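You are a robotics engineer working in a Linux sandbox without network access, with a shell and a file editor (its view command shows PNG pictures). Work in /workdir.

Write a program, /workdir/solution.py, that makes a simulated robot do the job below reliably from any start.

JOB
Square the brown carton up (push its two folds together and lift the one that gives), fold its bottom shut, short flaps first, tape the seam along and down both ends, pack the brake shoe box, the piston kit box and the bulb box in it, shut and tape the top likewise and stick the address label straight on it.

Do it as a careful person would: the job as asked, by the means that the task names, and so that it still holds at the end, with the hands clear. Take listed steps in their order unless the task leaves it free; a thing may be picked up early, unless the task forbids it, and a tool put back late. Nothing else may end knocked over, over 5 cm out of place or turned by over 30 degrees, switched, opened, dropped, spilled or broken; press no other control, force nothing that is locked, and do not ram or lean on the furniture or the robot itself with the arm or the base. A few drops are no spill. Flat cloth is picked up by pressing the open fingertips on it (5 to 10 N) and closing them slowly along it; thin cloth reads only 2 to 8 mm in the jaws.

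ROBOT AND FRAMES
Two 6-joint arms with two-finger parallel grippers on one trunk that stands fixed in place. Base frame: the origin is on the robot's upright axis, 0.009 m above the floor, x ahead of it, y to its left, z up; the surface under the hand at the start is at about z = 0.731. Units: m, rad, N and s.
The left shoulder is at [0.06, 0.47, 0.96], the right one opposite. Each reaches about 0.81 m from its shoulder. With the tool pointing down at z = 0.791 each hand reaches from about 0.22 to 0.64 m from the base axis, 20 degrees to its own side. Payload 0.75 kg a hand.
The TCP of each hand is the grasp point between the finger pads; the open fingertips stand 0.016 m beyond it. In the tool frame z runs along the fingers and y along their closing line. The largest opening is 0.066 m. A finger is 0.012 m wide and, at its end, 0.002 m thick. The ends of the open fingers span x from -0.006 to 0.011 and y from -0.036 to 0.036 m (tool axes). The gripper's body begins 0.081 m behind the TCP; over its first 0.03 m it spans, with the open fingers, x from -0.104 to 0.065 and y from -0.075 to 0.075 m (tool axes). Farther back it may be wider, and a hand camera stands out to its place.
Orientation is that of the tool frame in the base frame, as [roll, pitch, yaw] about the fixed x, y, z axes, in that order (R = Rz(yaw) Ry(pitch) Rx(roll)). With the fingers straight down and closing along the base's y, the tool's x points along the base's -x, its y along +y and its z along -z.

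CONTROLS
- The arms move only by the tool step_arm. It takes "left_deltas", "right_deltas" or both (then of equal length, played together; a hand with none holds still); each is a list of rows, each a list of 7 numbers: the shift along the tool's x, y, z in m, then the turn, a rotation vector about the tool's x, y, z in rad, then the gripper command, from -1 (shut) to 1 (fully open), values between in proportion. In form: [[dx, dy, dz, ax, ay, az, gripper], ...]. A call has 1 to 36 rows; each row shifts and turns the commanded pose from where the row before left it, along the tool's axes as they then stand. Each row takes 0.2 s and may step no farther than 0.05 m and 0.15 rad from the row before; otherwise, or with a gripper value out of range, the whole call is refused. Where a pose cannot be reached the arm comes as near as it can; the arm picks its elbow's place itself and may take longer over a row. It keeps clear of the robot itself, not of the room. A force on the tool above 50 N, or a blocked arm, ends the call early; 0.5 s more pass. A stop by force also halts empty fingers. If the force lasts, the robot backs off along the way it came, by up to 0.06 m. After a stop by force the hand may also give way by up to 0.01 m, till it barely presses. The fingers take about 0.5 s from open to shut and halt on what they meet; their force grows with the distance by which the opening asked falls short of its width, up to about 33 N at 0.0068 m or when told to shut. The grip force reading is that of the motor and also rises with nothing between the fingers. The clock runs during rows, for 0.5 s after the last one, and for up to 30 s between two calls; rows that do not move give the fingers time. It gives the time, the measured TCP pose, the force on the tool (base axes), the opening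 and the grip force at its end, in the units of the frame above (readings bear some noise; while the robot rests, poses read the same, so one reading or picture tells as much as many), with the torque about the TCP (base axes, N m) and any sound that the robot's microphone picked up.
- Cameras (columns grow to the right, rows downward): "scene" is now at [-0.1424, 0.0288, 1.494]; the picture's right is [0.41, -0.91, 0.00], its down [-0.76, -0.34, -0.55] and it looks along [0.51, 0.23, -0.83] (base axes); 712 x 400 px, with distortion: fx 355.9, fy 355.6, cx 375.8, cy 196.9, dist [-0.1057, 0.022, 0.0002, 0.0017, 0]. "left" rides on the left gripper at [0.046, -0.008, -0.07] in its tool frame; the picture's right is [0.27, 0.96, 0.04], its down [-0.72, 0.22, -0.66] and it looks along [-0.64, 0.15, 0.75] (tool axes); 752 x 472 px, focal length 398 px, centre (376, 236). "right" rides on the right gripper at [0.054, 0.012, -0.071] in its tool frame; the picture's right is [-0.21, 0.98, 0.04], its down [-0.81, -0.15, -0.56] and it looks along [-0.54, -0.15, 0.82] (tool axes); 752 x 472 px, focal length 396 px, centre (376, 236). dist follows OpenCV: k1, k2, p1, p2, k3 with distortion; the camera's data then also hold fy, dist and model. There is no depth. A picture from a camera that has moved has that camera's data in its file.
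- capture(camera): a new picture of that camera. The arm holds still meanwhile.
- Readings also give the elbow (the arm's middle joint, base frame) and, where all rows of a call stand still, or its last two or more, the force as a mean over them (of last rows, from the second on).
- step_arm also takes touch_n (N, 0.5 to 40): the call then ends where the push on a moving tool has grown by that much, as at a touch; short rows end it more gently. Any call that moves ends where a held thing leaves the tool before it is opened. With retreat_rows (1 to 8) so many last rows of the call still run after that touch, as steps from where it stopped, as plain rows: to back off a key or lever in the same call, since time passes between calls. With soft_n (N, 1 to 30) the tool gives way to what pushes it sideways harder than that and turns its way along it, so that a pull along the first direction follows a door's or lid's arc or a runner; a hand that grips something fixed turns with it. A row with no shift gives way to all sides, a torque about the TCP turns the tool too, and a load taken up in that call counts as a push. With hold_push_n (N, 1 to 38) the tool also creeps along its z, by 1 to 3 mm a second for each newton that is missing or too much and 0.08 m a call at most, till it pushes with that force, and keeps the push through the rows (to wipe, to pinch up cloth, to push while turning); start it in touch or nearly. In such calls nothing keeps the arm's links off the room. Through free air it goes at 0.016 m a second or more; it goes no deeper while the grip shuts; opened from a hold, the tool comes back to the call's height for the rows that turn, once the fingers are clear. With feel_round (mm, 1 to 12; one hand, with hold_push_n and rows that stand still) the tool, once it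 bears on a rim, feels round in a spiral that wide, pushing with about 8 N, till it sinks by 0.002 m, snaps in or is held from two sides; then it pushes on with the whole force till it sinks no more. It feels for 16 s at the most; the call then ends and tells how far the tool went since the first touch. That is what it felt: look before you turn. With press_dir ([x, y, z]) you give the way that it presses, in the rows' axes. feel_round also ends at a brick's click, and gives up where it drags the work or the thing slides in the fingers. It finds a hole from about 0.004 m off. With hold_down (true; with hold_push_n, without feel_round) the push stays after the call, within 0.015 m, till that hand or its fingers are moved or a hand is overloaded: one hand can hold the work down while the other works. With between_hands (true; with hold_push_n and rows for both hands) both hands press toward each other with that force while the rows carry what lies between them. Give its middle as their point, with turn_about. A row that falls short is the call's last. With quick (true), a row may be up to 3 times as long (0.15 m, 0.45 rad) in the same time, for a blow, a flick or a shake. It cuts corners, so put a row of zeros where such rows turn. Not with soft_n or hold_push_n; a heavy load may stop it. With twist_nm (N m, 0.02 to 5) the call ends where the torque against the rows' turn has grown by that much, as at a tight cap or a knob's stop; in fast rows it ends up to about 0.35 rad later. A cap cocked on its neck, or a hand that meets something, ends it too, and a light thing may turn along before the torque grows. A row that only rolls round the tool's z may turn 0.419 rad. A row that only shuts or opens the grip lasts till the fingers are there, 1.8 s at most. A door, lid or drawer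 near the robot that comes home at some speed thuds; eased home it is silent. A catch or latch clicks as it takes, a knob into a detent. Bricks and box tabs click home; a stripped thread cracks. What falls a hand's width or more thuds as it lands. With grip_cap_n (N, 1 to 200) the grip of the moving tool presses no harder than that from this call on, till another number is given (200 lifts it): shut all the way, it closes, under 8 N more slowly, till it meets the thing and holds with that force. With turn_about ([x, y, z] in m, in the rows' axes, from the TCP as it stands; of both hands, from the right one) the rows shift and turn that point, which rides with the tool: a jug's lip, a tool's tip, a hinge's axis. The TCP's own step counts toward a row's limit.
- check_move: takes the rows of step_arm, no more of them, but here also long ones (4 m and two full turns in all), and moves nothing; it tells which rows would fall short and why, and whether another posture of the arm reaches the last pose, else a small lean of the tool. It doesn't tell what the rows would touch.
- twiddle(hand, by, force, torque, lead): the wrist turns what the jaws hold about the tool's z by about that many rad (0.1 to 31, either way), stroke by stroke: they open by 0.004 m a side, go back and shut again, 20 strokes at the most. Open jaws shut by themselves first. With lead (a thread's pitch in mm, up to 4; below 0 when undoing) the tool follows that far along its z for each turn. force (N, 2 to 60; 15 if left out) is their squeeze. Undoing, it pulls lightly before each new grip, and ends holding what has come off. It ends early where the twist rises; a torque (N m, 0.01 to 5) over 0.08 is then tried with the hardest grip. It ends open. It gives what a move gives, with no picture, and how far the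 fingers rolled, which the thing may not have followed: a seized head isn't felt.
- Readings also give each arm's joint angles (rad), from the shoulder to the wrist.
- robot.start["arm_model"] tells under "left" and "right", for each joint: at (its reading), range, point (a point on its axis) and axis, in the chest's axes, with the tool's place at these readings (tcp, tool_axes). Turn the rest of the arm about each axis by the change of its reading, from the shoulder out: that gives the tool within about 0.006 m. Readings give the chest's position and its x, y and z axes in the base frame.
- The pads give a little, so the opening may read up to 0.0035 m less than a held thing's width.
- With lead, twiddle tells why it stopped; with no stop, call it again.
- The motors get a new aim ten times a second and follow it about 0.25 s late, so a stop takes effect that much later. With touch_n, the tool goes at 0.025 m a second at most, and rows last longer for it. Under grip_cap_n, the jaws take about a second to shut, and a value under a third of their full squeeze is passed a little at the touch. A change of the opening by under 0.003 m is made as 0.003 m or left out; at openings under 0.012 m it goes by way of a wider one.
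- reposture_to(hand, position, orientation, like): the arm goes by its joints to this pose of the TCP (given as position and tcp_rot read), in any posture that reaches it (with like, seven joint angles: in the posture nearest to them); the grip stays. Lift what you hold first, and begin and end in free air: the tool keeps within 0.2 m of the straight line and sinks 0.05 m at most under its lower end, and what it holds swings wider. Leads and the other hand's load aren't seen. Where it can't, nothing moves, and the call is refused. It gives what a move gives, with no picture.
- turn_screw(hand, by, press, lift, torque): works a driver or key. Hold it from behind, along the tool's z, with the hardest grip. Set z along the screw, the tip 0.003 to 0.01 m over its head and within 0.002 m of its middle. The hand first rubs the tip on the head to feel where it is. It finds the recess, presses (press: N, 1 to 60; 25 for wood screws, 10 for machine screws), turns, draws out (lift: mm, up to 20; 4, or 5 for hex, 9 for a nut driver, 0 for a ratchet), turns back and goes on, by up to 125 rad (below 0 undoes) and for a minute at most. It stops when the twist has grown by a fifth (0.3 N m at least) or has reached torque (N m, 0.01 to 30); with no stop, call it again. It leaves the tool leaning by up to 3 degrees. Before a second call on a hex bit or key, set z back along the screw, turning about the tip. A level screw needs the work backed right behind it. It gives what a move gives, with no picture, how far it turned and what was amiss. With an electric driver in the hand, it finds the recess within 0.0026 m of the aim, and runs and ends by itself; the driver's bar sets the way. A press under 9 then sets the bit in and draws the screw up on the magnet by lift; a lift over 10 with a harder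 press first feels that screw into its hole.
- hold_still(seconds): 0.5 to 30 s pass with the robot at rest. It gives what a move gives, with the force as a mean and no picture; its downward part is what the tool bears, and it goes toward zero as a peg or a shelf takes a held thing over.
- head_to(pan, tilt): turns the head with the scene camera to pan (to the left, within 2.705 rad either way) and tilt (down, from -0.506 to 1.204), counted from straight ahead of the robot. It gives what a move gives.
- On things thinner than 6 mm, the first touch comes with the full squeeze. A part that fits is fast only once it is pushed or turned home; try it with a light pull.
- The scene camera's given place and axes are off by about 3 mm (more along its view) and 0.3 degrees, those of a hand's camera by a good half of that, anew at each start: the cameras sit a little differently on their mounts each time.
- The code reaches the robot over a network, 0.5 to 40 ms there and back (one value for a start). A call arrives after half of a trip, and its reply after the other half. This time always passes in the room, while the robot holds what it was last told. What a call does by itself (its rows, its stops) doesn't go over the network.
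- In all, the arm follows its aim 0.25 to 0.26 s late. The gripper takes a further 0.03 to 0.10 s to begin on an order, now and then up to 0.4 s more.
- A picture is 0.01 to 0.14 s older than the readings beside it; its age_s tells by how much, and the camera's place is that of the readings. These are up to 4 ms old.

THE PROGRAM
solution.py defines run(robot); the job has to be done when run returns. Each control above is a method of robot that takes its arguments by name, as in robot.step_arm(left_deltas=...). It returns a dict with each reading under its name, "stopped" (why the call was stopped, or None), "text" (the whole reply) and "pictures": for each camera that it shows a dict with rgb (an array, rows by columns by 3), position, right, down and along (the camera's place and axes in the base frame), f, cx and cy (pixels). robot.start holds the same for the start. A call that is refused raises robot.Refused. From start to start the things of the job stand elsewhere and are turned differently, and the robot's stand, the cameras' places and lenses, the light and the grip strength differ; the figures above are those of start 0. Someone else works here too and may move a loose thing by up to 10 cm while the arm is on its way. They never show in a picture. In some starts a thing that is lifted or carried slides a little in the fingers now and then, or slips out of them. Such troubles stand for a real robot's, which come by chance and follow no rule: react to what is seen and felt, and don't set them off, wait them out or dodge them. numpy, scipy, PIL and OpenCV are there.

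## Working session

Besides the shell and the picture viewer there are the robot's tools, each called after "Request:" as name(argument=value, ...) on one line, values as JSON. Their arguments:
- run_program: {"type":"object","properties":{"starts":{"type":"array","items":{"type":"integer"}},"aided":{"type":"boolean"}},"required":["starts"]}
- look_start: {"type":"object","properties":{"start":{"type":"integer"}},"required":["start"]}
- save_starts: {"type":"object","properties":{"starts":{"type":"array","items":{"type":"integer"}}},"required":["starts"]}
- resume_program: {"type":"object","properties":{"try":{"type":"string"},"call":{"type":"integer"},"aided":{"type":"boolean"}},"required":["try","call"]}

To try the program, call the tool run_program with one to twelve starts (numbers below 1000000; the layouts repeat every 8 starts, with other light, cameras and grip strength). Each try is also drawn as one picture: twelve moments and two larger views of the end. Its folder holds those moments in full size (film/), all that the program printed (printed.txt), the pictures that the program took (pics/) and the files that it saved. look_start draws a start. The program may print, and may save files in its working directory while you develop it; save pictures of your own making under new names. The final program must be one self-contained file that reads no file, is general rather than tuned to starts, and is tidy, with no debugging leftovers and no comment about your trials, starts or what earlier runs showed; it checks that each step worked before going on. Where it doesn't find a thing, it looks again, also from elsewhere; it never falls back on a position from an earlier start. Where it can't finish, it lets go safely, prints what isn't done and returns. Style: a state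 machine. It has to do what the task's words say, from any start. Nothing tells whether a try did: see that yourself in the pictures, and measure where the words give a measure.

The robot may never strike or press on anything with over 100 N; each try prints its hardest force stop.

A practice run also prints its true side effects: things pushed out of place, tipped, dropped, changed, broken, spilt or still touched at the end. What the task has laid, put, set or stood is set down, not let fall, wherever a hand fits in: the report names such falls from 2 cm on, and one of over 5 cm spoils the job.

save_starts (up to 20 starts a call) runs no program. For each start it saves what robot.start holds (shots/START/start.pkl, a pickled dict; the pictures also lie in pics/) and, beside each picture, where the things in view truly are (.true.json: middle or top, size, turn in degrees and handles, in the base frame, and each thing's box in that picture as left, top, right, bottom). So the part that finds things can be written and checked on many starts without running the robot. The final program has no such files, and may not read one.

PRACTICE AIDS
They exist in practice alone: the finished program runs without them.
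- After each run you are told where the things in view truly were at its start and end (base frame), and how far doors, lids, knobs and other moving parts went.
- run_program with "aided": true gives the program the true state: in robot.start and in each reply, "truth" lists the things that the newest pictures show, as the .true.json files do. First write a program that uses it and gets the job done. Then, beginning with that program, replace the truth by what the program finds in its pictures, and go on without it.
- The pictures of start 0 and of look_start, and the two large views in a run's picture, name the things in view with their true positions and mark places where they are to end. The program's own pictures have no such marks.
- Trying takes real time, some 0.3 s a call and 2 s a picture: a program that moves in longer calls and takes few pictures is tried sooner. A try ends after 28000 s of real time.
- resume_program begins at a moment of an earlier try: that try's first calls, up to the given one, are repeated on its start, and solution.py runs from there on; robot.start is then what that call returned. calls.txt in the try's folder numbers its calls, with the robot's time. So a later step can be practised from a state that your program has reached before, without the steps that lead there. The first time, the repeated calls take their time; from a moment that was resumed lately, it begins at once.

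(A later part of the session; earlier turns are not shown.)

```bash
cd /workdir && sed -n 421,804p p/d_job.py
```

```text
        require(0.002 < arms.jaws('left', 0, 15) < 0.007, 'the jaws have missed the far flap')
        if start < 25:
            arms.line(0.005, right=hold(0))
        note('held')  #D
        roll(start, 44)
        note('44')  #D
        arms.line(0.01, right=hold(0.14))
        roll(44, 78)
        note('78')  #D
        arms.swing(right=PARK['right'])
        roll(78, 60)
        self.carton = carton.folded(carton.flap_deg(NEAR), 87, 58, 87)
        return 'fold_near'

    def fold_near(self):
        """A finger's back bears down on the flap's edge, so that the carton neither slides nor tips; then the far flap is let go."""
        arms, carton = self.arms, self.look()
        u, w = carton.R[:, 0], carton.R[:, 1]

        def push(angle_deg, share=0.0, off=0.0):
            R = axes(dipped(w, np.interp(angle_deg, [0, 25, 90], [0, 21, 33])), -u)
            force = w * np.interp(angle_deg, [0, 25], [2, 0]) - Z * np.interp(angle_deg, [20, 45, 90], [7, 5.5, 5])
            return arms.pressing('right', on_edge(carton.flap(NEAR, rad(angle_deg)), R).moved(Z * off), force * share)

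        arms.swing(right=[push(0, 0, 0.05), push(45), push(90)])
        arms.line(right=push(0, 0, 0.012))
        arms.line(0.004, right=push(0, 1))
        note('on')  #D
        for a in (0, 45):
            arms.sweep(lambda s: {'right': push(a + 45 * s, 1)}, 14)
            note(a + 45, 'scene', I_(1000 * (arms.pose('right').p - push(a + 45).p) @ carton.R))  #D
            require(norm(arms.pose('right').p - push(a + 45).p) < 0.016, 'the near flap is jammed')
        arms.sweep(lambda s: {'right': push(90 - 45 * s, 0, 0.015 * s)}, 9)
        arms.line(right=push(30, 0, 0.05))
        held, crease = arms.goal('left'), carton.flap(FAR, 0).p
        arms.sweep(lambda s: {'left': nudge(vec(0, 0, 0, *u * rad(-22 * s)), crease) @ held}, 6)
        arms.jaws('left', 0.03)
        arms.line(left=arms.goal('left').back(0.07))
        arms.line(left=arms.goal('left').moved(Z * 0.06))
        self.carton = carton.folded(*CREASED)
        return 'hold_flaps'

    def hold_flaps(self):
        """Both long flaps are pressed shut at once; the left hand then spreads its fingers over the seam, which frees the right."""
        arms, carton = self.arms, self.look()

        def push(s, force, off=0.0):
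            angles = np.interp(s, [0, 0.9], [CREASED[NEAR] - 4, 90]), np.interp(s, [0, 1], [CREASED[FAR] - 4, 90])
            poses = on_near_flap(carton, angles[0], off), on_far_flap(carton, angles[1], off)
            return {hand: arms.pressing(hand, pose, carton.flap(side, rad(angle)).R[:, 1] * force)
                    for hand, side, angle, pose in zip(HANDS[::-1], (NEAR, FAR), angles, poses)}

        arms.swing(**{hand: [push(0, 0, 0.012)[hand].back(0.06), push(1, 0)[hand]] for hand in HANDS})
        arms.line(**push(0, 0, 0.012))
        arms.line(0.005, **push(0, 1))
        arms.sweep(lambda s: push(s, 1.5 + 3.5 * s), 13)
        arms.line(0.004, right=push(1, 9)['right'])
        note('shut', 'scene', *[I_(1000 * (arms.pose(hand).p - push(1, 0)[hand].p) @ carton.R) for hand in HANDS])  #D
        require(all(self.rests_on(*item) for item in push(1, 0).items()), 'the long flaps have not come down on the short ones')
        self.carton = carton.folded(90, 90, 90, 90)
        require(self.look().near(carton, 0.015, 7), 'the carton has slid away under the hands')
        carton = self.carton
        spread = on_far_flap(carton, 90, 0, 0.052, 0)
        arms.sweep(lambda s: {'left': arms.pressing('left', on_far_flap(carton, 90, 0, spread.gap * s), -Z * 5)}, 8)
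        note('open', 'scene', I_(1000 * (arms.pose('left').p - on_far_flap(carton, 90, 0, 0.052).p) @ carton.R))  #D
        arms.line(0.004, left=arms.pressing('left', spread, -Z * 14))
        note('pressed', 'scene', I_(1000 * (arms.pose('left').p - spread.p) @ carton.R))  #D
        require(self.rests_on('left', spread), 'the long flaps are not held shut')
        arms.line(0.01, right=arms.pose('right').back(0.05).moved(carton.R[:, 0] * 0.02))
        arms.swing(right=arms.aim['right'] - vec(0.6, 0.1, 0, 0, 0, 0))
        arms.swing(right=PARK['right'])
        return 'take_gun'

    def take_gun(self):
        arms, gun = self.arms, self.eyes.follow(self.gun)
        arms.swing(right=gun_grip(gun, 0.034).back(0.2))
        arms.line(right=gun_grip(gun).back(0.09))
        gun = self.eyes.confirm(gun, 'right', 0.015)
        grip = gun_grip(gun)
        arms.line(right=grip.back(0.05))
        arms.line(0.01, right=grip, rest=2)
        note('around', None)  #D
        held_up = -arms.lag('right')[2]
        require(held_up < 0.009, 'the fingers have come down on the tape gun')
        if held_up > 0.002:
            gun = gun.varied(vec(0, 0, held_up, 0))
            arms.line(0.003, right=gun_grip(gun), rest=2)
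            note('eased', None)  #D
        if not (self.gun_place and gun.near(self.gun, 0.03, 15)):
            self.gun_place = self.gun = gun
        require(0.015 < arms.jaws('right', 0) < 0.025, 'the jaws have missed the handle of the tape gun')
        arms.load['right'] = (GUN_GRIP.inverse().at(*GUN_BALANCE), GUN_WEIGHT)
        arms.sweep(lambda s: {'right': gun_raised(gun, s, GUN_PICK)}, 22)
        require(arms.width('right') > 0.015, 'the tape gun has slipped out')
        return 'right_gun'

    def swing_gun(self, *poses):
        """Takes the gun to the first of the poses; it is turned high up, since it may hang low."""
        target = best_posture('right', list(poses))
        for roll in (self.arms.aim['right'][5], target[5]):
            self.arms.swing(right=vec(*GUN_ALOFT, roll))
        self.arms.swing(right=list(poses))

    def right_gun(self):
        """Its weight may have swivelled the gun in the jaws: the hand turns back while the gun's side rests against the carton."""
        arms, carton = self.arms, self.look()
        beside = Pose(carton.at(LENGTH / 2 + CARD + GUN_THICKNESS / 2, -0.02, 0), turn(Z, np.pi / 2) @ carton.R)

        def right(droop, off=0.0, up=0.0):
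            gun = gun_at(beside, 0, up, 10).moved(carton.R[:, 0] * off)
            return gun @ (swivel(-rad(MOST_DROOP_DEG + 15) * droop) @ GUN_GRIP)

        self.swing_gun(right(1, 0.07, 0.04), right(0))
        arms.line(0.01, right=right(1, 0.005))
        note('beside', 'right')  #D
        arms.sweep(lambda s: {'right': right(1 - s)}, 20, rest=3)
        note('righted', 'right')  #D
        arms.line(right=right(0, 0.015, 0.01))
        arms.line(right=right(0, 0.02, 0.1))
        for bend in (1, -1):
            arms.swing(right=GUN_HANGING * (1, 1, 1, 1, bend, 1))
        return 'tape'

    def tape(self):
        """Rolls up the right end, along the seam and down the left end, and tips the gun onto its blade to cut."""
        arms, lid = self.arms, self.look().lid()
        u, w = lid.R[:, 0], lid.R[:, 1]
        end, top = LENGTH / 2 + CARD + ROLLER_RADIUS, ROLLER_RADIUS
        bias, now = np.zeros(3), [end + 0.03, 0.03, -30, 0, 0]

        def at(along, height, lean_deg, push_u, push_z):
            seam = lid.moved(lid.R @ bias)
            return {'right': arms.pressing('right', gun_at(seam, along, height, lean_deg) @ GUN_GRIP, u * push_u + Z * push_z, seam.at(along, 0, height))}

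        def roller():
            return (lid.inverse() @ arms.pose('right') @ GUN_GRIP.inverse()).at(*GUN_ROLLER)

        def roll(*key, step=0.005, rest=1, feel=None):
            count = 1 + int(max(norm(np.subtract(key, now)[:2]) / step, abs(key[2] - now[2]) / 3))
            arms.sweep(lambda s: at(*mix(now, key, s)), count, rest)
            now[:] = key
            TAPE.append(f"{I_([key[0]*1000, key[1]*1000])}>{I_(roller() * 1000 - vec(key[0], 0, key[1]) * 1000)}{'!' * (arms.width('right') > 0.02)}{''.join(w[0] for w in ' '.join(SPY.snd).split())}"); SPY.snd = []  #D
            if feel is not None:
                bias[feel] = np.clip((roller() - vec(key[0], 0, key[1]))[feel], -0.013, 0.013)

        def aside():
            return roller_aside(self.eyes.view('left'), lid.at(now[0], 0, now[1]), w)

        arms.swing(right=[gun_at(lid, *key) @ GUN_GRIP for key in (now[:3], (end, -0.04, -58), (0, 0, 10), (-end, -0.04, 60))])
        miss = aside()
        require(miss is not None and abs(miss) < 0.022, 'the tape gun does not hang straight in the jaws')
        bias[1] = ROLLER_DRIFT - 0.7 * miss
        roll(end + 0.015, -0.041, -58, 0, 0, step=0.015)
        for height in (-0.041, -0.038, -0.022, -0.003):
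            roll(end, height, -58, -4.5, 0, rest=3, feel=0)
        roll(end + 0.002, top + 0.008, -45, 0, 0)
        bias[0] /= 2
        for along in (0.101, 0.086):
            roll(along + 0.002, top + 0.008, 5, 0, 0)
            roll(along, top, 5, 0, -6, rest=3, feel=2)
        for along in (0.075, 0.05):
            bias[1] -= 0.7 * (aside() or 0)
            roll(along, top, 5, 0, -8, feel=2)
        bias[1] -= 0.7 * (aside() or 0)
        arms.line(0.01, left=arms.pose('left').moved(Z * 0.04 - u * 0.01))
        arms.swing(left=steady(lid, 0.03))
        arms.line(0.005, left=arms.pressing('left', steady(lid, 0), -Z * 16))
        note('hold')  #D
        for along in (0, -0.06, -0.103):
            bias[1] += ROLLER_DRIFT / 3
            roll(along, top, 8, 0, -9, feel=2)
        note('try')  #D
        roll(-0.107, top + 0.002, 20, 0, 0)
        bias[:] = bias[2], bias[1], 0.3 * bias[2]
        roll(-end - 0.006, top, 50, 0, -1)
        arms.line(0.005, left=arms.pressing('left', steady(lid, 0), -Z * 20))
        roll(-end - 0.006, -0.013, steepest_lean(lid, -0.013), 0, 0)
        for height in (-0.013, -0.016, -0.031, -0.05):
            roll(-end, height, steepest_lean(lid, height), 5.5, 0, rest=3, feel=0)
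        note('end', 'scene', now[2])  #D
        roll(-end, -0.05, 30, 3, 0, rest=3)
        roll(-end - 0.025, -0.05, 25, 0, 0)
        roll(-end - 0.04, 0.06, 15, 0, 0, step=0.012)
        roll(0.1, 0.1, 0, 0, 0, step=0.02)
        arms.line(0.01, left=steady(lid, 0.05))
        return 'put_gun'

    def put_gun(self):
        """Between its two uses the gun lies a little aside if it is in the way; in the end it is back in its place."""
        arms, aside = self.arms, np.clip(np.vstack(self.gun_place.blocks())[:, 1].max() + 0.34, 0, 0.04)
        self.gun = self.gun_place if self.upright else self.gun_place.varied(vec(0, -aside, 0, 0))
        arms.swing(left=PARK['left'])
        self.swing_gun(gun_raised(self.gun, 1, GUN_GRIP))
        arms.sweep(lambda s: {'right': gun_raised(self.gun, 1 - s, GUN_GRIP)}, 22, rest=2)
        arms.jaws('right', 0.034)
        arms.line(right=gun_grip(self.gun).back(0.2))
        arms.swing(right=PARK['right'])
        return 'check_tape'

    def check_tape(self):
        arms, lid = self.arms, self.look().lid()
        on_top = tape_runs(self.eyes.view(), lid.at(-0.102, 0, 0), lid.at(0.102, 0, 0), lid.R[:, 1])
        edges = {hand: lid.at(SIDE[hand] * (LENGTH / 2 + CARD), 0, 0) for hand in HANDS}
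        arms.swing(**{hand: viewing(hand, edges[hand] - Z * 0.03, aside_deg, 38, 0, 0.22) for hand, aside_deg in zip(HANDS, (0, 50))})
        on_ends = [tape_runs(self.eyes.view(hand), edge - Z * 0.01, edge - Z * 0.032, lid.R[:, 1]) for hand, edge in edges.items()]
        arms.swing(**PARK)
        require(on_top and all(on_ends), 'the tape does not run along the whole seam and down both ends')
        self.steps_done += 1
        return 'take_label' if self.upright else 'tip_over'

    def tip_over(self):
        self.carry(REST_PLACE, (60, 12, 12, 0), (-30, 12, 12, 0.03),
                   lambda carton: clamp(carton.at(0, -0.036, -0.026), heading(carton.R[:, 0]), 80, (12, 12), 0.01).items())
        return 'set_upright'

    def set_upright(self):
        def needs(carton):
            carton = replace(carton, R=carton.R * (1, -1, -1))
            return [('left', box_slot(carton, -1, self.boxes[0], height)) for height in (0.075, CROSSING)]

        self.carry(PACK_PLACE, (80, 12, 12, 0.036), (-10, 13, 13, 0.026), needs)
        self.carton = Carton(self.carton.p, self.carton.R * (1, -1, -1), vec(np.pi - self.carton.shape[0], 0, 0, 0, 0, np.pi / 2))
        self.upright = True
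        return 'pick_box'

    def pick_box(self):
        """Takes the nearest box; one that cannot be taken as it must be held in the carton is first brought closer."""
        if not self.boxes:
            self.steps_done = 3
            return 'shift'
        arms, carton = self.arms, self.look()
        self.boxes = sorted((self.eyes.follow(box, masks=carton.solids()) for box in self.boxes), key=lambda box: box.p[0])
        box = self.boxes[0]
        blocks = self.blocks(but=box) + carton.blocks()
        direct = [(way, lean, *box.hold) for lean in range(0, 7 if box.size[1] > 0.048 else 13, 2) for way in (1, -1)]
        by_end = [(way, lean, box.size[0] - 0.022, 0.013, dip) for lean in range(0, 29, 2) for dip in (65, 80, 55, 45) for way in (1, -1)]
        grips = {manner: box_grip(box, *manner) for manner in direct + by_end}
        manner = max(grips, key=lambda key: min(0.001, room('left', grips[key], blocks), spare_reach('left', grips[key].back(0.1)) - 0.006))
        log('room', room('left', box_grip(box, *manner), blocks), manner)  #D
        arms.swing(left=[grips[manner].back(0.1) @ nudge(vec(0, 0, 0, 0, rad(11), 0), -Z * HAND), grips[manner]])
        box = self.boxes[0] = self.eyes.confirm(box, 'left', 0.02)
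        grip = box_grip(box, *manner)
        arms.line(left=grip.back(0.05))
        arms.line(0.01, left=grip, rest=2)
        note('around', None)  #D
        require(abs(arms.jaws('left', 0, 8.5) - box.size[1]) < 0.009, f'the jaws have missed the {box.name}')
        self.taken_at = grip
        note('grip', 'left')  #D
        if manner not in direct:
            return 'fetch_box'
        arms.line(0.008, left=arms.goal('left').back(0.03).moved(Z * 0.04))
        note('lifted', 'left')  #D
        return 'place_box'

    def fetch_box(self):
        """Slides the held box to the nearest free spot at which it can be taken for packing."""
        arms, box, grip = self.arms, self.boxes[0], self.arms.goal('left')
        blocks = self.blocks(but=box) + self.carton.blocks()

        def merit(change):
            way = [box.varied(change * s).solids()[0] for s in (0.2, 0.4, 0.6, 0.8, 1)]
            moved = box.varied(change)
            margins = [min(distance(hull, block), distance(block, hull)) for hull in way for block in blocks]
            margins += [room('left', box_grip(moved, 1, 0, *box.hold), blocks), (moved.p - self.table.p) @ self.table.R[:, 0] - 0.05]
            return min(*margins, 0.01) - 0.01 * norm(change * (1, 1, 1, 0.1))

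        change = max((vec(x, y, 0, 0) for x in np.arange(-0.24, 0.01, 0.03) for y in np.arange(-0.06, 0.13, 0.03)), key=merit)
        log('fetch', change, merit(change))  #D
        arms.line(0.008, left=grip.moved(change[:3] + Z * 0.002))
        arms.jaws('left', WIDE)
        self.boxes[0], self.taken_at = box.varied(change), None
        arms.line(0.01, left=arms.goal('left').back(0.09))
        arms.swing(left=PARK['left'])
        return 'pick_box'

    def place_box(self):
        arms, carton, box = self.arms, self.look(), self.boxes[0]
        slot = (0, -1, 1)[len(self.boxes) - 1]
        outside = box_slot(carton, slot, box, CROSSING).moved(carton.R @ vec(-0.22, 0.05, 0))

        def move(a, b, count, rest=1):
            arms.sweep(lambda s: {'left': box_slot(carton, slot, box, a + (b - a) * s)}, count, rest)

        def check(most_lag):
            require(abs(arms.width('left') - box.size[1]) < 0.009, f'the {box.name} has slipped')
            require(norm(arms.lag('left')) < most_lag, f'the {box.name} has caught on something')
            self.eyes.confirm(carton)

        arms.swing(left=outside)
        arms.line(left=box_slot(carton, slot, box, CROSSING))
        check(0.014)
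        note('over', 'left')  #D
        move(CROSSING, 0.04, 16)
        check(0.014)
        move(0.04, 0, 8, 3)
        check(0.022)
        note('down', 'left')  #D
        arms.jaws('left', arms.width('left') + 0.009)
        self.boxes, self.taken_at = self.boxes[1:], None
        move(0, CROSSING, 18)
        arms.line(left=outside)
        arms.swing(left=PARK['left'])
        return 'pick_box'

    def shift(self):
        """Brings the carton to where both hands can fold and tape it."""
        self.carry(WORK_PLACE if self.upright else STAND_PLACE, *SHIFTING, self.work_needs)
        return self.next_fold()

    def next_fold(self):
        if min(self.carton.flap_deg(LEFT), self.carton.flap_deg(RIGHT)) < 45:
            return 'fold_short' if self.upright else 'true_up'
        return 'fold_far' if self.carton.flap_deg(NEAR) < 30 else 'hold_flaps'

    def check_place(self):
        """After a trouble in folding or taping: the flaps have sprung back, and the carton may have been moved."""
        self.carton = self.carton.sprung_back()
        return self.next_fold() if self.look().near(self.set_at, 0.025, 12) else 'shift'

    def take_label(self):
        arms, carton = self.arms, self.look()
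        self.label = label = self.inspect('left', self.eyes.follow(self.label, masks=carton.solids()))
        along = label.R[:, 0]
        grips = [fingertips(label.at(0.014 - LABEL_LENGTH / 2, 0, 0), axes(dipped(turn(Z, skew) @ along, 18), turn(Z, skew) @ label.R[:, 1] * way), 0.02, x=0)
                 for skew in rad([0, -12, -24]) for way in (1, -1)]
        grip = max(grips, key=lambda grip: min(0.01, *(room('left', grip.back(back), carton.blocks()) for back in (0, 0.06, 0.12))))
        arms.swing(left=[grip.back(0.06).moved(Z * 0.1), grip])
        arms.line(left=grip.back(0.04))
        note('before', 'left')  #D
        arms.line(0.006, left=grip)
        arms.jaws('left', 0)
        self.taken_at = grip = replace(grip, gap=0)
        arms.line(0.006, left=grip.back(0.085).moved(Z * 0.025))
        arms.line(0.01, left=grip.back(0.135).moved(Z * 0.1))
        note('pulled', 'left')  #D
        return 'lay_label'

    def lay_label(self):
        """Sets the label's drooping end on the lid and brings the pinched end down in an arc."""
        arms, lid = self.arms, self.look().lid()
        u, R = lid.R[:, 0], lid.R @ turn(Y, rad(4)) @ self.label.R.T @ self.taken_at.R

        def left(angle_deg, gap=0.0):
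            return fingertips(lid.at(LABEL_LENGTH / 2 - 0.1 * cos(rad(angle_deg)), 0, 0.005 + 0.1 * sin(rad(angle_deg))), R, gap, x=0)

        arms.swing(left=left(35).moved(Z * 0.04))
        self.eyes.confirm(self.carton)
        arms.line(0.01, left=left(35).moved(Z * 0.01))
        require(label_hangs(self.eyes.view(), lid), 'the label is not in the jaws')
        arms.sweep(lambda s: {'left': left(35 * (1 - s))}, 15)
        arms.jaws('left', 0.008)
        self.taken_at = None
        arms.line(0.004, left=left(0, 0.008).moved(-u * 0.03 + Z * 0.004))
        arms.line(left=left(0, 0.008).moved(-u * 0.08 + Z * 0.08))
        return 'rub_label'

    def rub_label(self):
        arms, lid = self.arms, self.look().lid()
        spots = [fingertips(lid.at(along, 0, 0), axes(dipped(lid.R[:, 0], 42), -Z), 0.04, x=0.009) for along in np.linspace(0.047, -0.047, 6)]
        arms.swing(left=spots[-1].moved(Z * 0.06))
        for spot in spots:
            arms.line(left=spot.moved(Z * 0.012))
            arms.line(0.006, left=arms.pressing('left', spot, -Z * 9), rest=2)
            arms.line(0.01, left=spot.moved(Z * 0.015))
        arms.line(left=spots[-1].moved(Z * 0.08))
        arms.swing(**PARK)
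        return 'check_label'

    def check_label(self):
        lid = self.look().lid()
        log('  feeder', refine(self.eyes.view(), self.label)[1])  #D
        require(self.eyes.follow(Label(lid.p, lid.R)).near(lid, 0.04, 8), 'the label does not lie straight on the lid')
        return 'done'

    def find_label(self):
        """After a trouble in laying it: the label is still on its feeder, in the jaws or on the lid."""
        if refine(self.eyes.view(), self.label)[1] > 0.8:
            self.taken_at = None
            return 'take_label'
        return 'lay_label' if self.taken_at else 'rub_label'


def run(robot):
    Job(robot).run()
```

```bash
cd /workdir && cat p/c_eyes.py
```

```text
# ---------------------------------------------------------------- eyes

CAMERAS = ('left', 'right', 'scene')
OFFSET_SPREAD = vec(0.008, 0.007, 0.005, 0.04, 0.04, 0.04)
SEAT_SPREAD = vec(0.004, 0.004, 0.001, 0.006, 0.006, 0.001)
MOUNT_SPREAD = np.outer([0.5, 0.5, 1.3], [0.002, 0.002, 0.004, 0.004, 0.004, 0.004])


class View:
    """A picture and the place that it was taken from."""

    def __init__(self, name, picture, arms, mount_error):
        self.name, self.tints = name, {}
        self.rgb = cv2.GaussianBlur(np.asarray(picture['rgb'], np.float32), (0, 0), 0.6)
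        self.lens = np.array([[picture['f'], 0, picture['cx'] - 0.5], [0, picture.get('fy', picture['f']), picture['cy'] - 0.5], [0, 0, 1]])
        self.distortion = vec(*picture.get('dist', [0] * 5))
        self.given = Pose(vec(*picture['position']), np.column_stack([picture[axis] for axis in ('right', 'down', 'along')]))
        self.reading = arms.reading(name) if name in HANDS else None
        self.place(arms, mount_error)
        self.blind = np.zeros(self.rgb.shape[:2], np.uint8)
        for hand in HANDS:
            self.ignore(arms.solids(hand)[:2 if hand == name else None], 17 if name in HANDS else 5)

    def place(self, arms, mount_error):
        name, self.camera = self.name, self.given @ nudge(mount_error)
        if name in HANDS:
            self.camera = arms.seat[name] @ forward(name, self.reading + arms.offset[name]) @ forward(name, self.reading).inverse() @ self.camera

    def project(self, points):
        x, y, z = ((points - self.camera.p) @ self.camera.R).T
        x, y = x / np.maximum(z, 0.002), y / np.maximum(z, 0.002)
        k1, k2, p1, p2, k3 = self.distortion
        r = np.minimum(x * x + y * y, 2.0)
        gain = 1 + r * (k1 + r * (k2 + r * k3)) + 2 * (p1 * y + p2 * x)
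        return np.stack([x * gain + p2 * r, y * gain + p1 * r], -1) * self.lens.diagonal()[:2] + self.lens[:2, 2]

    def on_level(self, pixel, z):
        flat = cv2.undistortPoints(vec(*pixel).reshape(1, 1, 2), self.lens, self.distortion).ravel()
        ray = self.camera.R @ vec(*flat, 1)
        return self.camera.p + ray * (z - self.camera.p[2]) / ray[2]

    def cover(self, solids):
        mask = np.zeros_like(self.blind)
        for corners in solids:
            if np.max((corners - self.camera.p) @ self.camera.R[:, 2]) > 0:
                cv2.fillConvexPoly(mask, cv2.convexHull(np.int32(self.project(corners).clip(-2e4, 2e4).round())), 1)
        return mask

    def ignore(self, solids, margin=5):
        self.blind |= cv2.dilate(self.cover(solids), np.ones((margin, margin)))

    def tint(self, thing):
        """How much of a thing's colour each pixel has, measured against the light around it, with its print filled in."""
        if thing.name not in self.tints:
            tint = np.float32(self.rgb @ thing.colour) / (cv2.blur(self.rgb.sum(2), (thing.surround, thing.surround)) + 30)
            span = 1 + 2 * int(thing.print_size * self.lens[0, 0] / norm(thing.p - self.camera.p) / 2)
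            self.tints[thing.name] = cv2.morphologyEx(tint, cv2.MORPH_CLOSE, cv2.getStructuringElement(cv2.MORPH_ELLIPSE, (span, span)))
        return self.tints[thing.name]

    def paleness(self, points):
        """The blue that is seen at points, over the red; the tape has much less of it than the card."""
        pixels = self.project(points.reshape(-1, 3))
        red, blue = (sample(self.rgb[..., plane], pixels, order=1).reshape(points.shape[:-1]) for plane in (0, 2))
        return (blue + 1) / (red + 1)

    def outline(self, solids):
        """Spots on the solids' outline, as weights of their corners, with the outward normals in the picture."""
        corners = np.vstack(solids)
        weights, normals, hulls = [np.zeros((0, len(corners)))], [np.zeros((0, 2))], []
        for own in np.split(np.eye(len(corners)), np.cumsum([len(part) for part in solids])[:-1]):
            if np.min((own @ corners - self.camera.p) @ self.camera.R[:, 2]) < 0.01:
                continue
            own = own[cv2.convexHull(np.float32(self.project(own @ corners)), returnPoints=False).ravel()]
            pixels, sides = self.project(own @ corners), []
            for a, b, start, step in zip(own, np.roll(own, -1, 0), pixels, np.roll(pixels, -1, 0) - pixels):
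                normal, count = vec(step[1], -step[0]) / (norm(step) + 1e-9), min(30, round(norm(step) / 3))
                sides.append([*normal, normal @ start])
                weights.append(a + np.outer(np.arange(0.5, count) / max(count, 1), b - a))
                normals.append(np.tile(normal, (count, 1)))
            hulls.append(np.array(sides))
        weights, normals = np.vstack(weights), np.vstack(normals)
        pixels = self.project(weights @ corners)
        free = sample(self.blind, pixels, order=0, cval=1) == 0
        for sides in hulls:
            for out in (0.4, 2.5):
                free &= np.max((pixels + normals * out) @ sides[:, :2].T - sides[:, 2], axis=1) > 0
        return weights[free], normals[free]

    def edges(self, thing, reach):
        """Pairs spots on a thing's outline with the pixels within reach at which its colour ends."""
        solids = thing.solids()
        weights, normals = self.outline(solids)
        pixels, steps = self.project(weights @ np.vstack(solids)), np.arange(-reach - 3, reach + 3.1, 0.5)
        lines = pixels[:, None] + normals[:, None] * steps[:, None]
        drop = -gaussian_filter1d(sample(self.tint(thing), lines, order=1, mode='nearest'), 2, order=1, mode='nearest')
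        hidden = maximum_filter1d(sample(self.blind, lines, order=0, cval=1), 9) > 0
        peak = (drop >= maximum_filter1d(drop, 3)) & (drop > 0.005) & ~hidden & (np.abs(steps) <= reach)
        merit = peak * (np.minimum(drop, 0.016) + 0.2 * drop) * (1 - 0.4 * (steps / reach) ** 2)
        rows = np.flatnonzero(peak.any(1))
        best = merit[rows].argmax(1)
        before, top, after = (drop[rows, best + i] for i in (-1, 0, 1))
        out = steps[best] + 0.25 * (before - after) / (before - 2 * top + after - 1e-9)
        return Edges(self, weights[rows], normals[rows], pixels[rows] + normals[rows] * out[:, None], len(pixels))


@dataclass
class Edges:
    view: View
    weights: np.ndarray
    normals: np.ndarray
    pixels: np.ndarray
    sought: int

    def misfit(self, corners):
        return np.sum((self.view.project(self.weights @ corners) - self.pixels) * self.normals, axis=1)


def sample(image, pixels, **options):
    return map_coordinates(image, [pixels[..., 1], pixels[..., 0]], **options)


def solve(misfit, x, scale):
    """Figures of unit spread that leave the least misfit, where strays well beyond scale count for little."""
    start = misfit(x)
    slope = np.column_stack([misfit(x + step) - start for step in np.eye(len(x)) * 1e-3]) * 1e3
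    step = np.zeros(len(x))
    for _ in range(12):
        weighted = slope.T / (scale ** 2 + (start + slope @ step) ** 2)
        step = -np.linalg.solve(weighted @ slope + np.eye(len(x)), weighted @ start + x)
    return x + step


def search(view, thing, turns_deg, radius):
    """The thing moved to where, within a radius, its shape stands out best in its colour."""
    seen = np.float32(1 - view.blind)
    tint = np.clip(view.tint(thing), 0, 0.16) * seen
    zone = cv2.erode(view.cover([solid(Pose(thing.p, np.eye(3)), 0, (2 * radius, 2 * radius, 0), DRUM)]), None)
    best, found = -np.inf, thing
    for angle in rad(turns_deg):
        turned = thing.varied(vec(0, 0, 0, angle))
        inside = view.cover(turned.solids())
        whole = cv2.dilate(inside, np.ones((11, 11)))
        x, y, width, height = cv2.boundingRect(whole)
        if not width:
            continue
        means = []
        for part, unseen in ((inside, 0), (whole - inside, 0.08)):
            kernel = np.float32(part[y:y + height, x:x + width]) / part.sum()
            total, share = (cv2.filter2D(image, -1, kernel, borderType=cv2.BORDER_CONSTANT) for image in (tint, seen))
            means.append((total + unseen * 0.2 * (1 - share)) / (0.2 + 0.8 * share))
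        contrast = np.where(zone, means[0] - means[1], -np.inf)
        row, column = np.unravel_index(contrast.argmax(), contrast.shape)
        if contrast[row, column] > best:
            shift = vec(column - x - width // 2, row - y - height // 2)
            best, found = contrast[row, column], replace(turned, p=view.on_level(view.project(thing.p) + shift, thing.p[2]))
    return found


def refine(view, thing, *more_views):
    """Fits a thing's outline to pictures, and gives the share of the outline that is found there."""
    if isinstance(thing, Box):
        return match(view, thing)
    basis = np.diag(thing.spread)[np.nonzero(thing.spread)]
    x = np.zeros(len(basis))

    def misfit(values):
        corners = np.vstack(thing.varied(values @ basis).solids())
        return np.concatenate([edges.misfit(corners) for edges in found])

    for close, distant in ((20, 8), (14, 6), (8, 4), (4, 2.5), (4, 2.5)):
        found = [each.edges(thing.varied(x @ basis), close if each.name in HANDS else distant) for each in (view, *more_views)]
        x = solve(misfit, x, (close if view.name in HANDS else distant) / 4)
    return thing.varied(x @ basis), np.sum(np.abs(misfit(x)) < (2.5 if view.name in HANDS else 1.25)) / max(20, sum(edges.sought for edges in found))


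def match(view, box):
    """Fits a box's print to a picture, either way round, and gives how well the two agree."""
    stride = 3 if view.name in HANDS else 1
    window = view.cover([solid(box, Z * 0.02, box.size + (0.06, 0.06, 0))]) > view.blind
    pixels = np.argwhere(window[::stride, ::stride])[:, ::-1] * stride
    if len(pixels) < 200:
        return box, 0.0
    tint = sample(cv2.blur(view.tint(box), (stride, stride)), pixels, order=0)
    tint = np.maximum(tint, np.median(tint))

    def placed(values):
        return replace(box, shape=1.0).varied(np.insert(values, 2, 0) * box.spread)

    def unlikeness(values):
        picture = np.zeros(len(pixels))
        for shade, corners in placed(values).patches(view.camera.p):
            sides = ConvexHull(view.project(corners), qhull_options='QJ').equations
            picture += shade * np.clip(0.5 - np.max(sides[:, :2] @ pixels.T + sides[:, 2:], axis=0) / (2 + stride), 0, 1)
        picture -= picture.mean()
        return 0.001 * values[3] ** 2 - picture @ tint / (norm(picture) * norm(tint - tint.mean()) + 1e-9)

    starts = [vec(0, 0, angle / box.spread[3], 0) + np.eye(5, 4) - 0.2 for angle in (0, np.pi)]
    best = min((minimize(unlikeness, start[0], method='Nelder-Mead', options={'initial_simplex': start, 'xatol': 0.02}) for start in starts), key=lambda fit: fit.fun)
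    return placed(best.x), -best.fun


def locate(view, thing):
    """Seeks a thing on the part of the table around the place where it is thought to be."""
    thing = search(view, thing, range(-thing.turn_deg, thing.turn_deg + 1, 15), 0.29)
    return refine(view, search(view, thing, range(-9, 10, 3), 0.04))


def table_edge(view, middle):
    """A frame on the table's front edge with x inward: the line across which the top's colour ends."""
    def colours(points):
        pixels = view.project(points.reshape(-1, 3))
        return np.stack([sample(plane, pixels, order=1) for plane in view.rgb.transpose(2, 0, 1)], -1), sample(view.blind, pixels, order=0) == 0

    rgb, seen = colours(middle + np.mgrid[-0.05:0.1:0.01, -0.35:0.35:0.01, 0:1].T)
    top = np.median(rgb[seen], axis=0)
    strip = np.mgrid[-0.0225:0.025:0.005, -0.35:0.3:0.02, 0:1].T.reshape(-1, 3)

    def contrast(frame):
        rgb, seen = colours(solid(frame, 0, 1, strip))
        return np.sum(np.sign(strip[:, 0]) * seen * (np.exp(-(norm(rgb / top - 1, axis=1) / 0.4) ** 2) - 0.5))
    return max((Pose(middle - X * away, turn(Z, angle)) for away in np.arange(0.06, 0.24, 0.005) for angle in rad(range(-30, 31, 2))), key=contrast)


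def roller_aside(view, middle, axis):
    """How far to the side of its place the roller is seen, by the tape that runs over it; None if it is not seen."""
    face = middle + ROLLER_RADIUS * axes(axis, view.camera.p - middle)[:, 0]
    paleness = np.minimum(view.paleness(face + np.outer(np.arange(-54, 55) / 1000, axis)), 0.55)
    contrast = np.convolve(paleness, np.r_[[0.1] * 5, [-1 / 49] * 49, [0.1] * 5], 'valid')
    log('  aside', contrast.argmax() - 25, round(contrast.max(), 2))  #D
    return (contrast.argmax() - 25) / 1000 if contrast.max() > 0.12 else None


def tape_runs(view, start, end, across):
    """Whether a line is taped all along."""
    paleness = view.paleness(np.linspace(start, end, 2 + int(norm(end - start) / 0.006))[:, None] + np.outer(np.linspace(-0.05, 0.05, 21), across))
    share = np.median(paleness[:, 8:13], axis=1) / np.median(paleness[:, np.r_[:3, -3:0]])
    log('  tape', I_(share * 100))  #D
    return np.all(share < 0.85)


def label_hangs(view, lid):
    """Whether something white hangs just over the lid's middle."""
    label, card = (np.median(view.paleness(np.linspace(lid.at(*a), lid.at(*b), 15)))
                   for a, b in (((0, 0, 0.05), (0.04, 0, 0.025)), ((0.03, -0.06, 0), (0.1, -0.06, 0))))
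    log('  hangs', label, card)  #D
    return label > 1.2 * card


class Eyes:
    def __init__(self, robot, arms):
        self.robot, self.arms = robot, arms
        self.mount_error = {camera: np.zeros(6) for camera in CAMERAS}

    def view(self, camera='scene'):
        self.arms.reply = {**self.arms.reply, **self.robot.capture(camera=camera)}
        return View(camera, self.arms.reply['pictures'][camera], self.arms, self.mount_error[camera])

    def face(self, point=None, attempt=0):
        """Turns the head to a point, or straight ahead."""
        self.arms.reply = self.robot.head_to(pan=0.0 if point is None else float(heading(point)), tilt=(0.95, 0.85, 1.05)[attempt % 3])

    def find_carton(self, view):
        carton = Carton(vec(0.42, -0.08, 0.745), np.column_stack([-Y, Z, -X]), rad([2, 0, 0, 0, 0, 0]))
        found, share = locate(view, carton)
        return found.varied(vec(0, 0, 0, 0, *carton.shape - found.shape))

    def follow(self, *guesses, camera='scene', masks=()):
        """The guess that fits best, as it stands now; what is not where it was is sought, also with the head turned."""
        thing = guesses[0]
        for attempt in range(3 if camera == 'scene' else 1):
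            if attempt:
                self.face(thing.p, attempt)
            view = self.view(camera)
            view.ignore(masks, 3)
            fits = [(*refine(view, guess), guess) for guess in guesses]
            if max(fit[1] for fit in fits) < 0.85:
                fits += [(*locate(view, guess), guess) for guess in guesses]
            found, share, _ = max(fits, key=lambda fit: fit[1] - 2 * min(0.06, norm(fit[0].p - fit[2].p)) * (len(guesses) > 1))
            seen(thing, found, share)  #D
            if attempt:
                self.face()
            if share > thing.likeness:
                return found
        raise Trouble(f'the {thing.name} is not to be seen as it should stand')

    def confirm(self, thing, camera='scene', within=0.01):
        """Makes sure, just before a touch, that nobody has moved the thing, and gives it as seen now."""
        found, share = refine(self.view(camera), thing)
        seen(thing, found, share, 'confirm')  #D
        require(share > 0.8 * thing.likeness and norm(found.p - thing.p) < within, f'the {thing.name} has moved')
        return found

    def find_rest(self, carton):
        """The table's front edge, the gun, the label and the boxes; each is masked once it is found."""
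        middle, masks, things = vec(*carton.p[:2], carton.wall(NEAR).p[2] - CARD / 2), carton.solids(), []
        for guess in (Gun(middle + vec(0.03, -0.35, GUN_THICKNESS / 2), np.eye(3)),
                      *[Box(middle + vec(0.05, 0.3, 0), np.eye(3), 1.0, name) for name in BOXES],
                      Label(middle + vec(0.2, 0.33, FEEDER_HEIGHT), np.eye(3))):
            things.append(self.follow(guess, masks=masks))
            masks += things[-1].blocks()
        view = self.view()
        view.ignore([*masks, DECK + Z * 0.05])
        return table_edge(view, middle), things[0], things[-1], things[1:-1]

    def calibrate(self, views, carton):
        """Finds the errors of the arms and cameras and the flat carton's place that explain all the views."""
        arms, found = self.arms, []
        asked = {hand: arms.aim[hand] - arms.offset[hand] for hand in HANDS}
        spread = np.r_[OFFSET_SPREAD, OFFSET_SPREAD, SEAT_SPREAD, SEAT_SPREAD, MOUNT_SPREAD.ravel(), 0.02, 0.02, 0.015, 0.05]

        def assume(values):
            errors = (values * spread)[:-4].reshape(-1, 6)
            arms.offset, self.mount_error = dict(zip(HANDS, errors)), dict(zip(CAMERAS, errors[4:]))
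            arms.seat = {hand: nudge(error, SHOULDER[hand]) for hand, error in zip(HANDS, errors[2:])}
            for view in views:
                view.place(arms, self.mount_error[view.name])
            return carton.varied((values * spread)[-4:])

        def misfits(values):
            corners = np.vstack(assume(values).solids())
            return [edges.misfit(corners) for edges in found]

        x = np.zeros(len(spread))
        for reach in (50, 30, 16, 8, 4, 2):
            moved = assume(x)
            found = [view.edges(moved, reach if view.name in HANDS else min(reach, 8)) for view in views]
            x = solve(lambda values: np.concatenate(misfits(values)), x, reach / 3)
        shares = [np.sum(np.abs(misfit) < 1.5) / max(20, edges.sought) for misfit, edges in zip(misfits(x), found)]
        arms.aim = {hand: asked[hand] + arms.offset[hand] for hand in HANDS}
        return assume(x), shares
```

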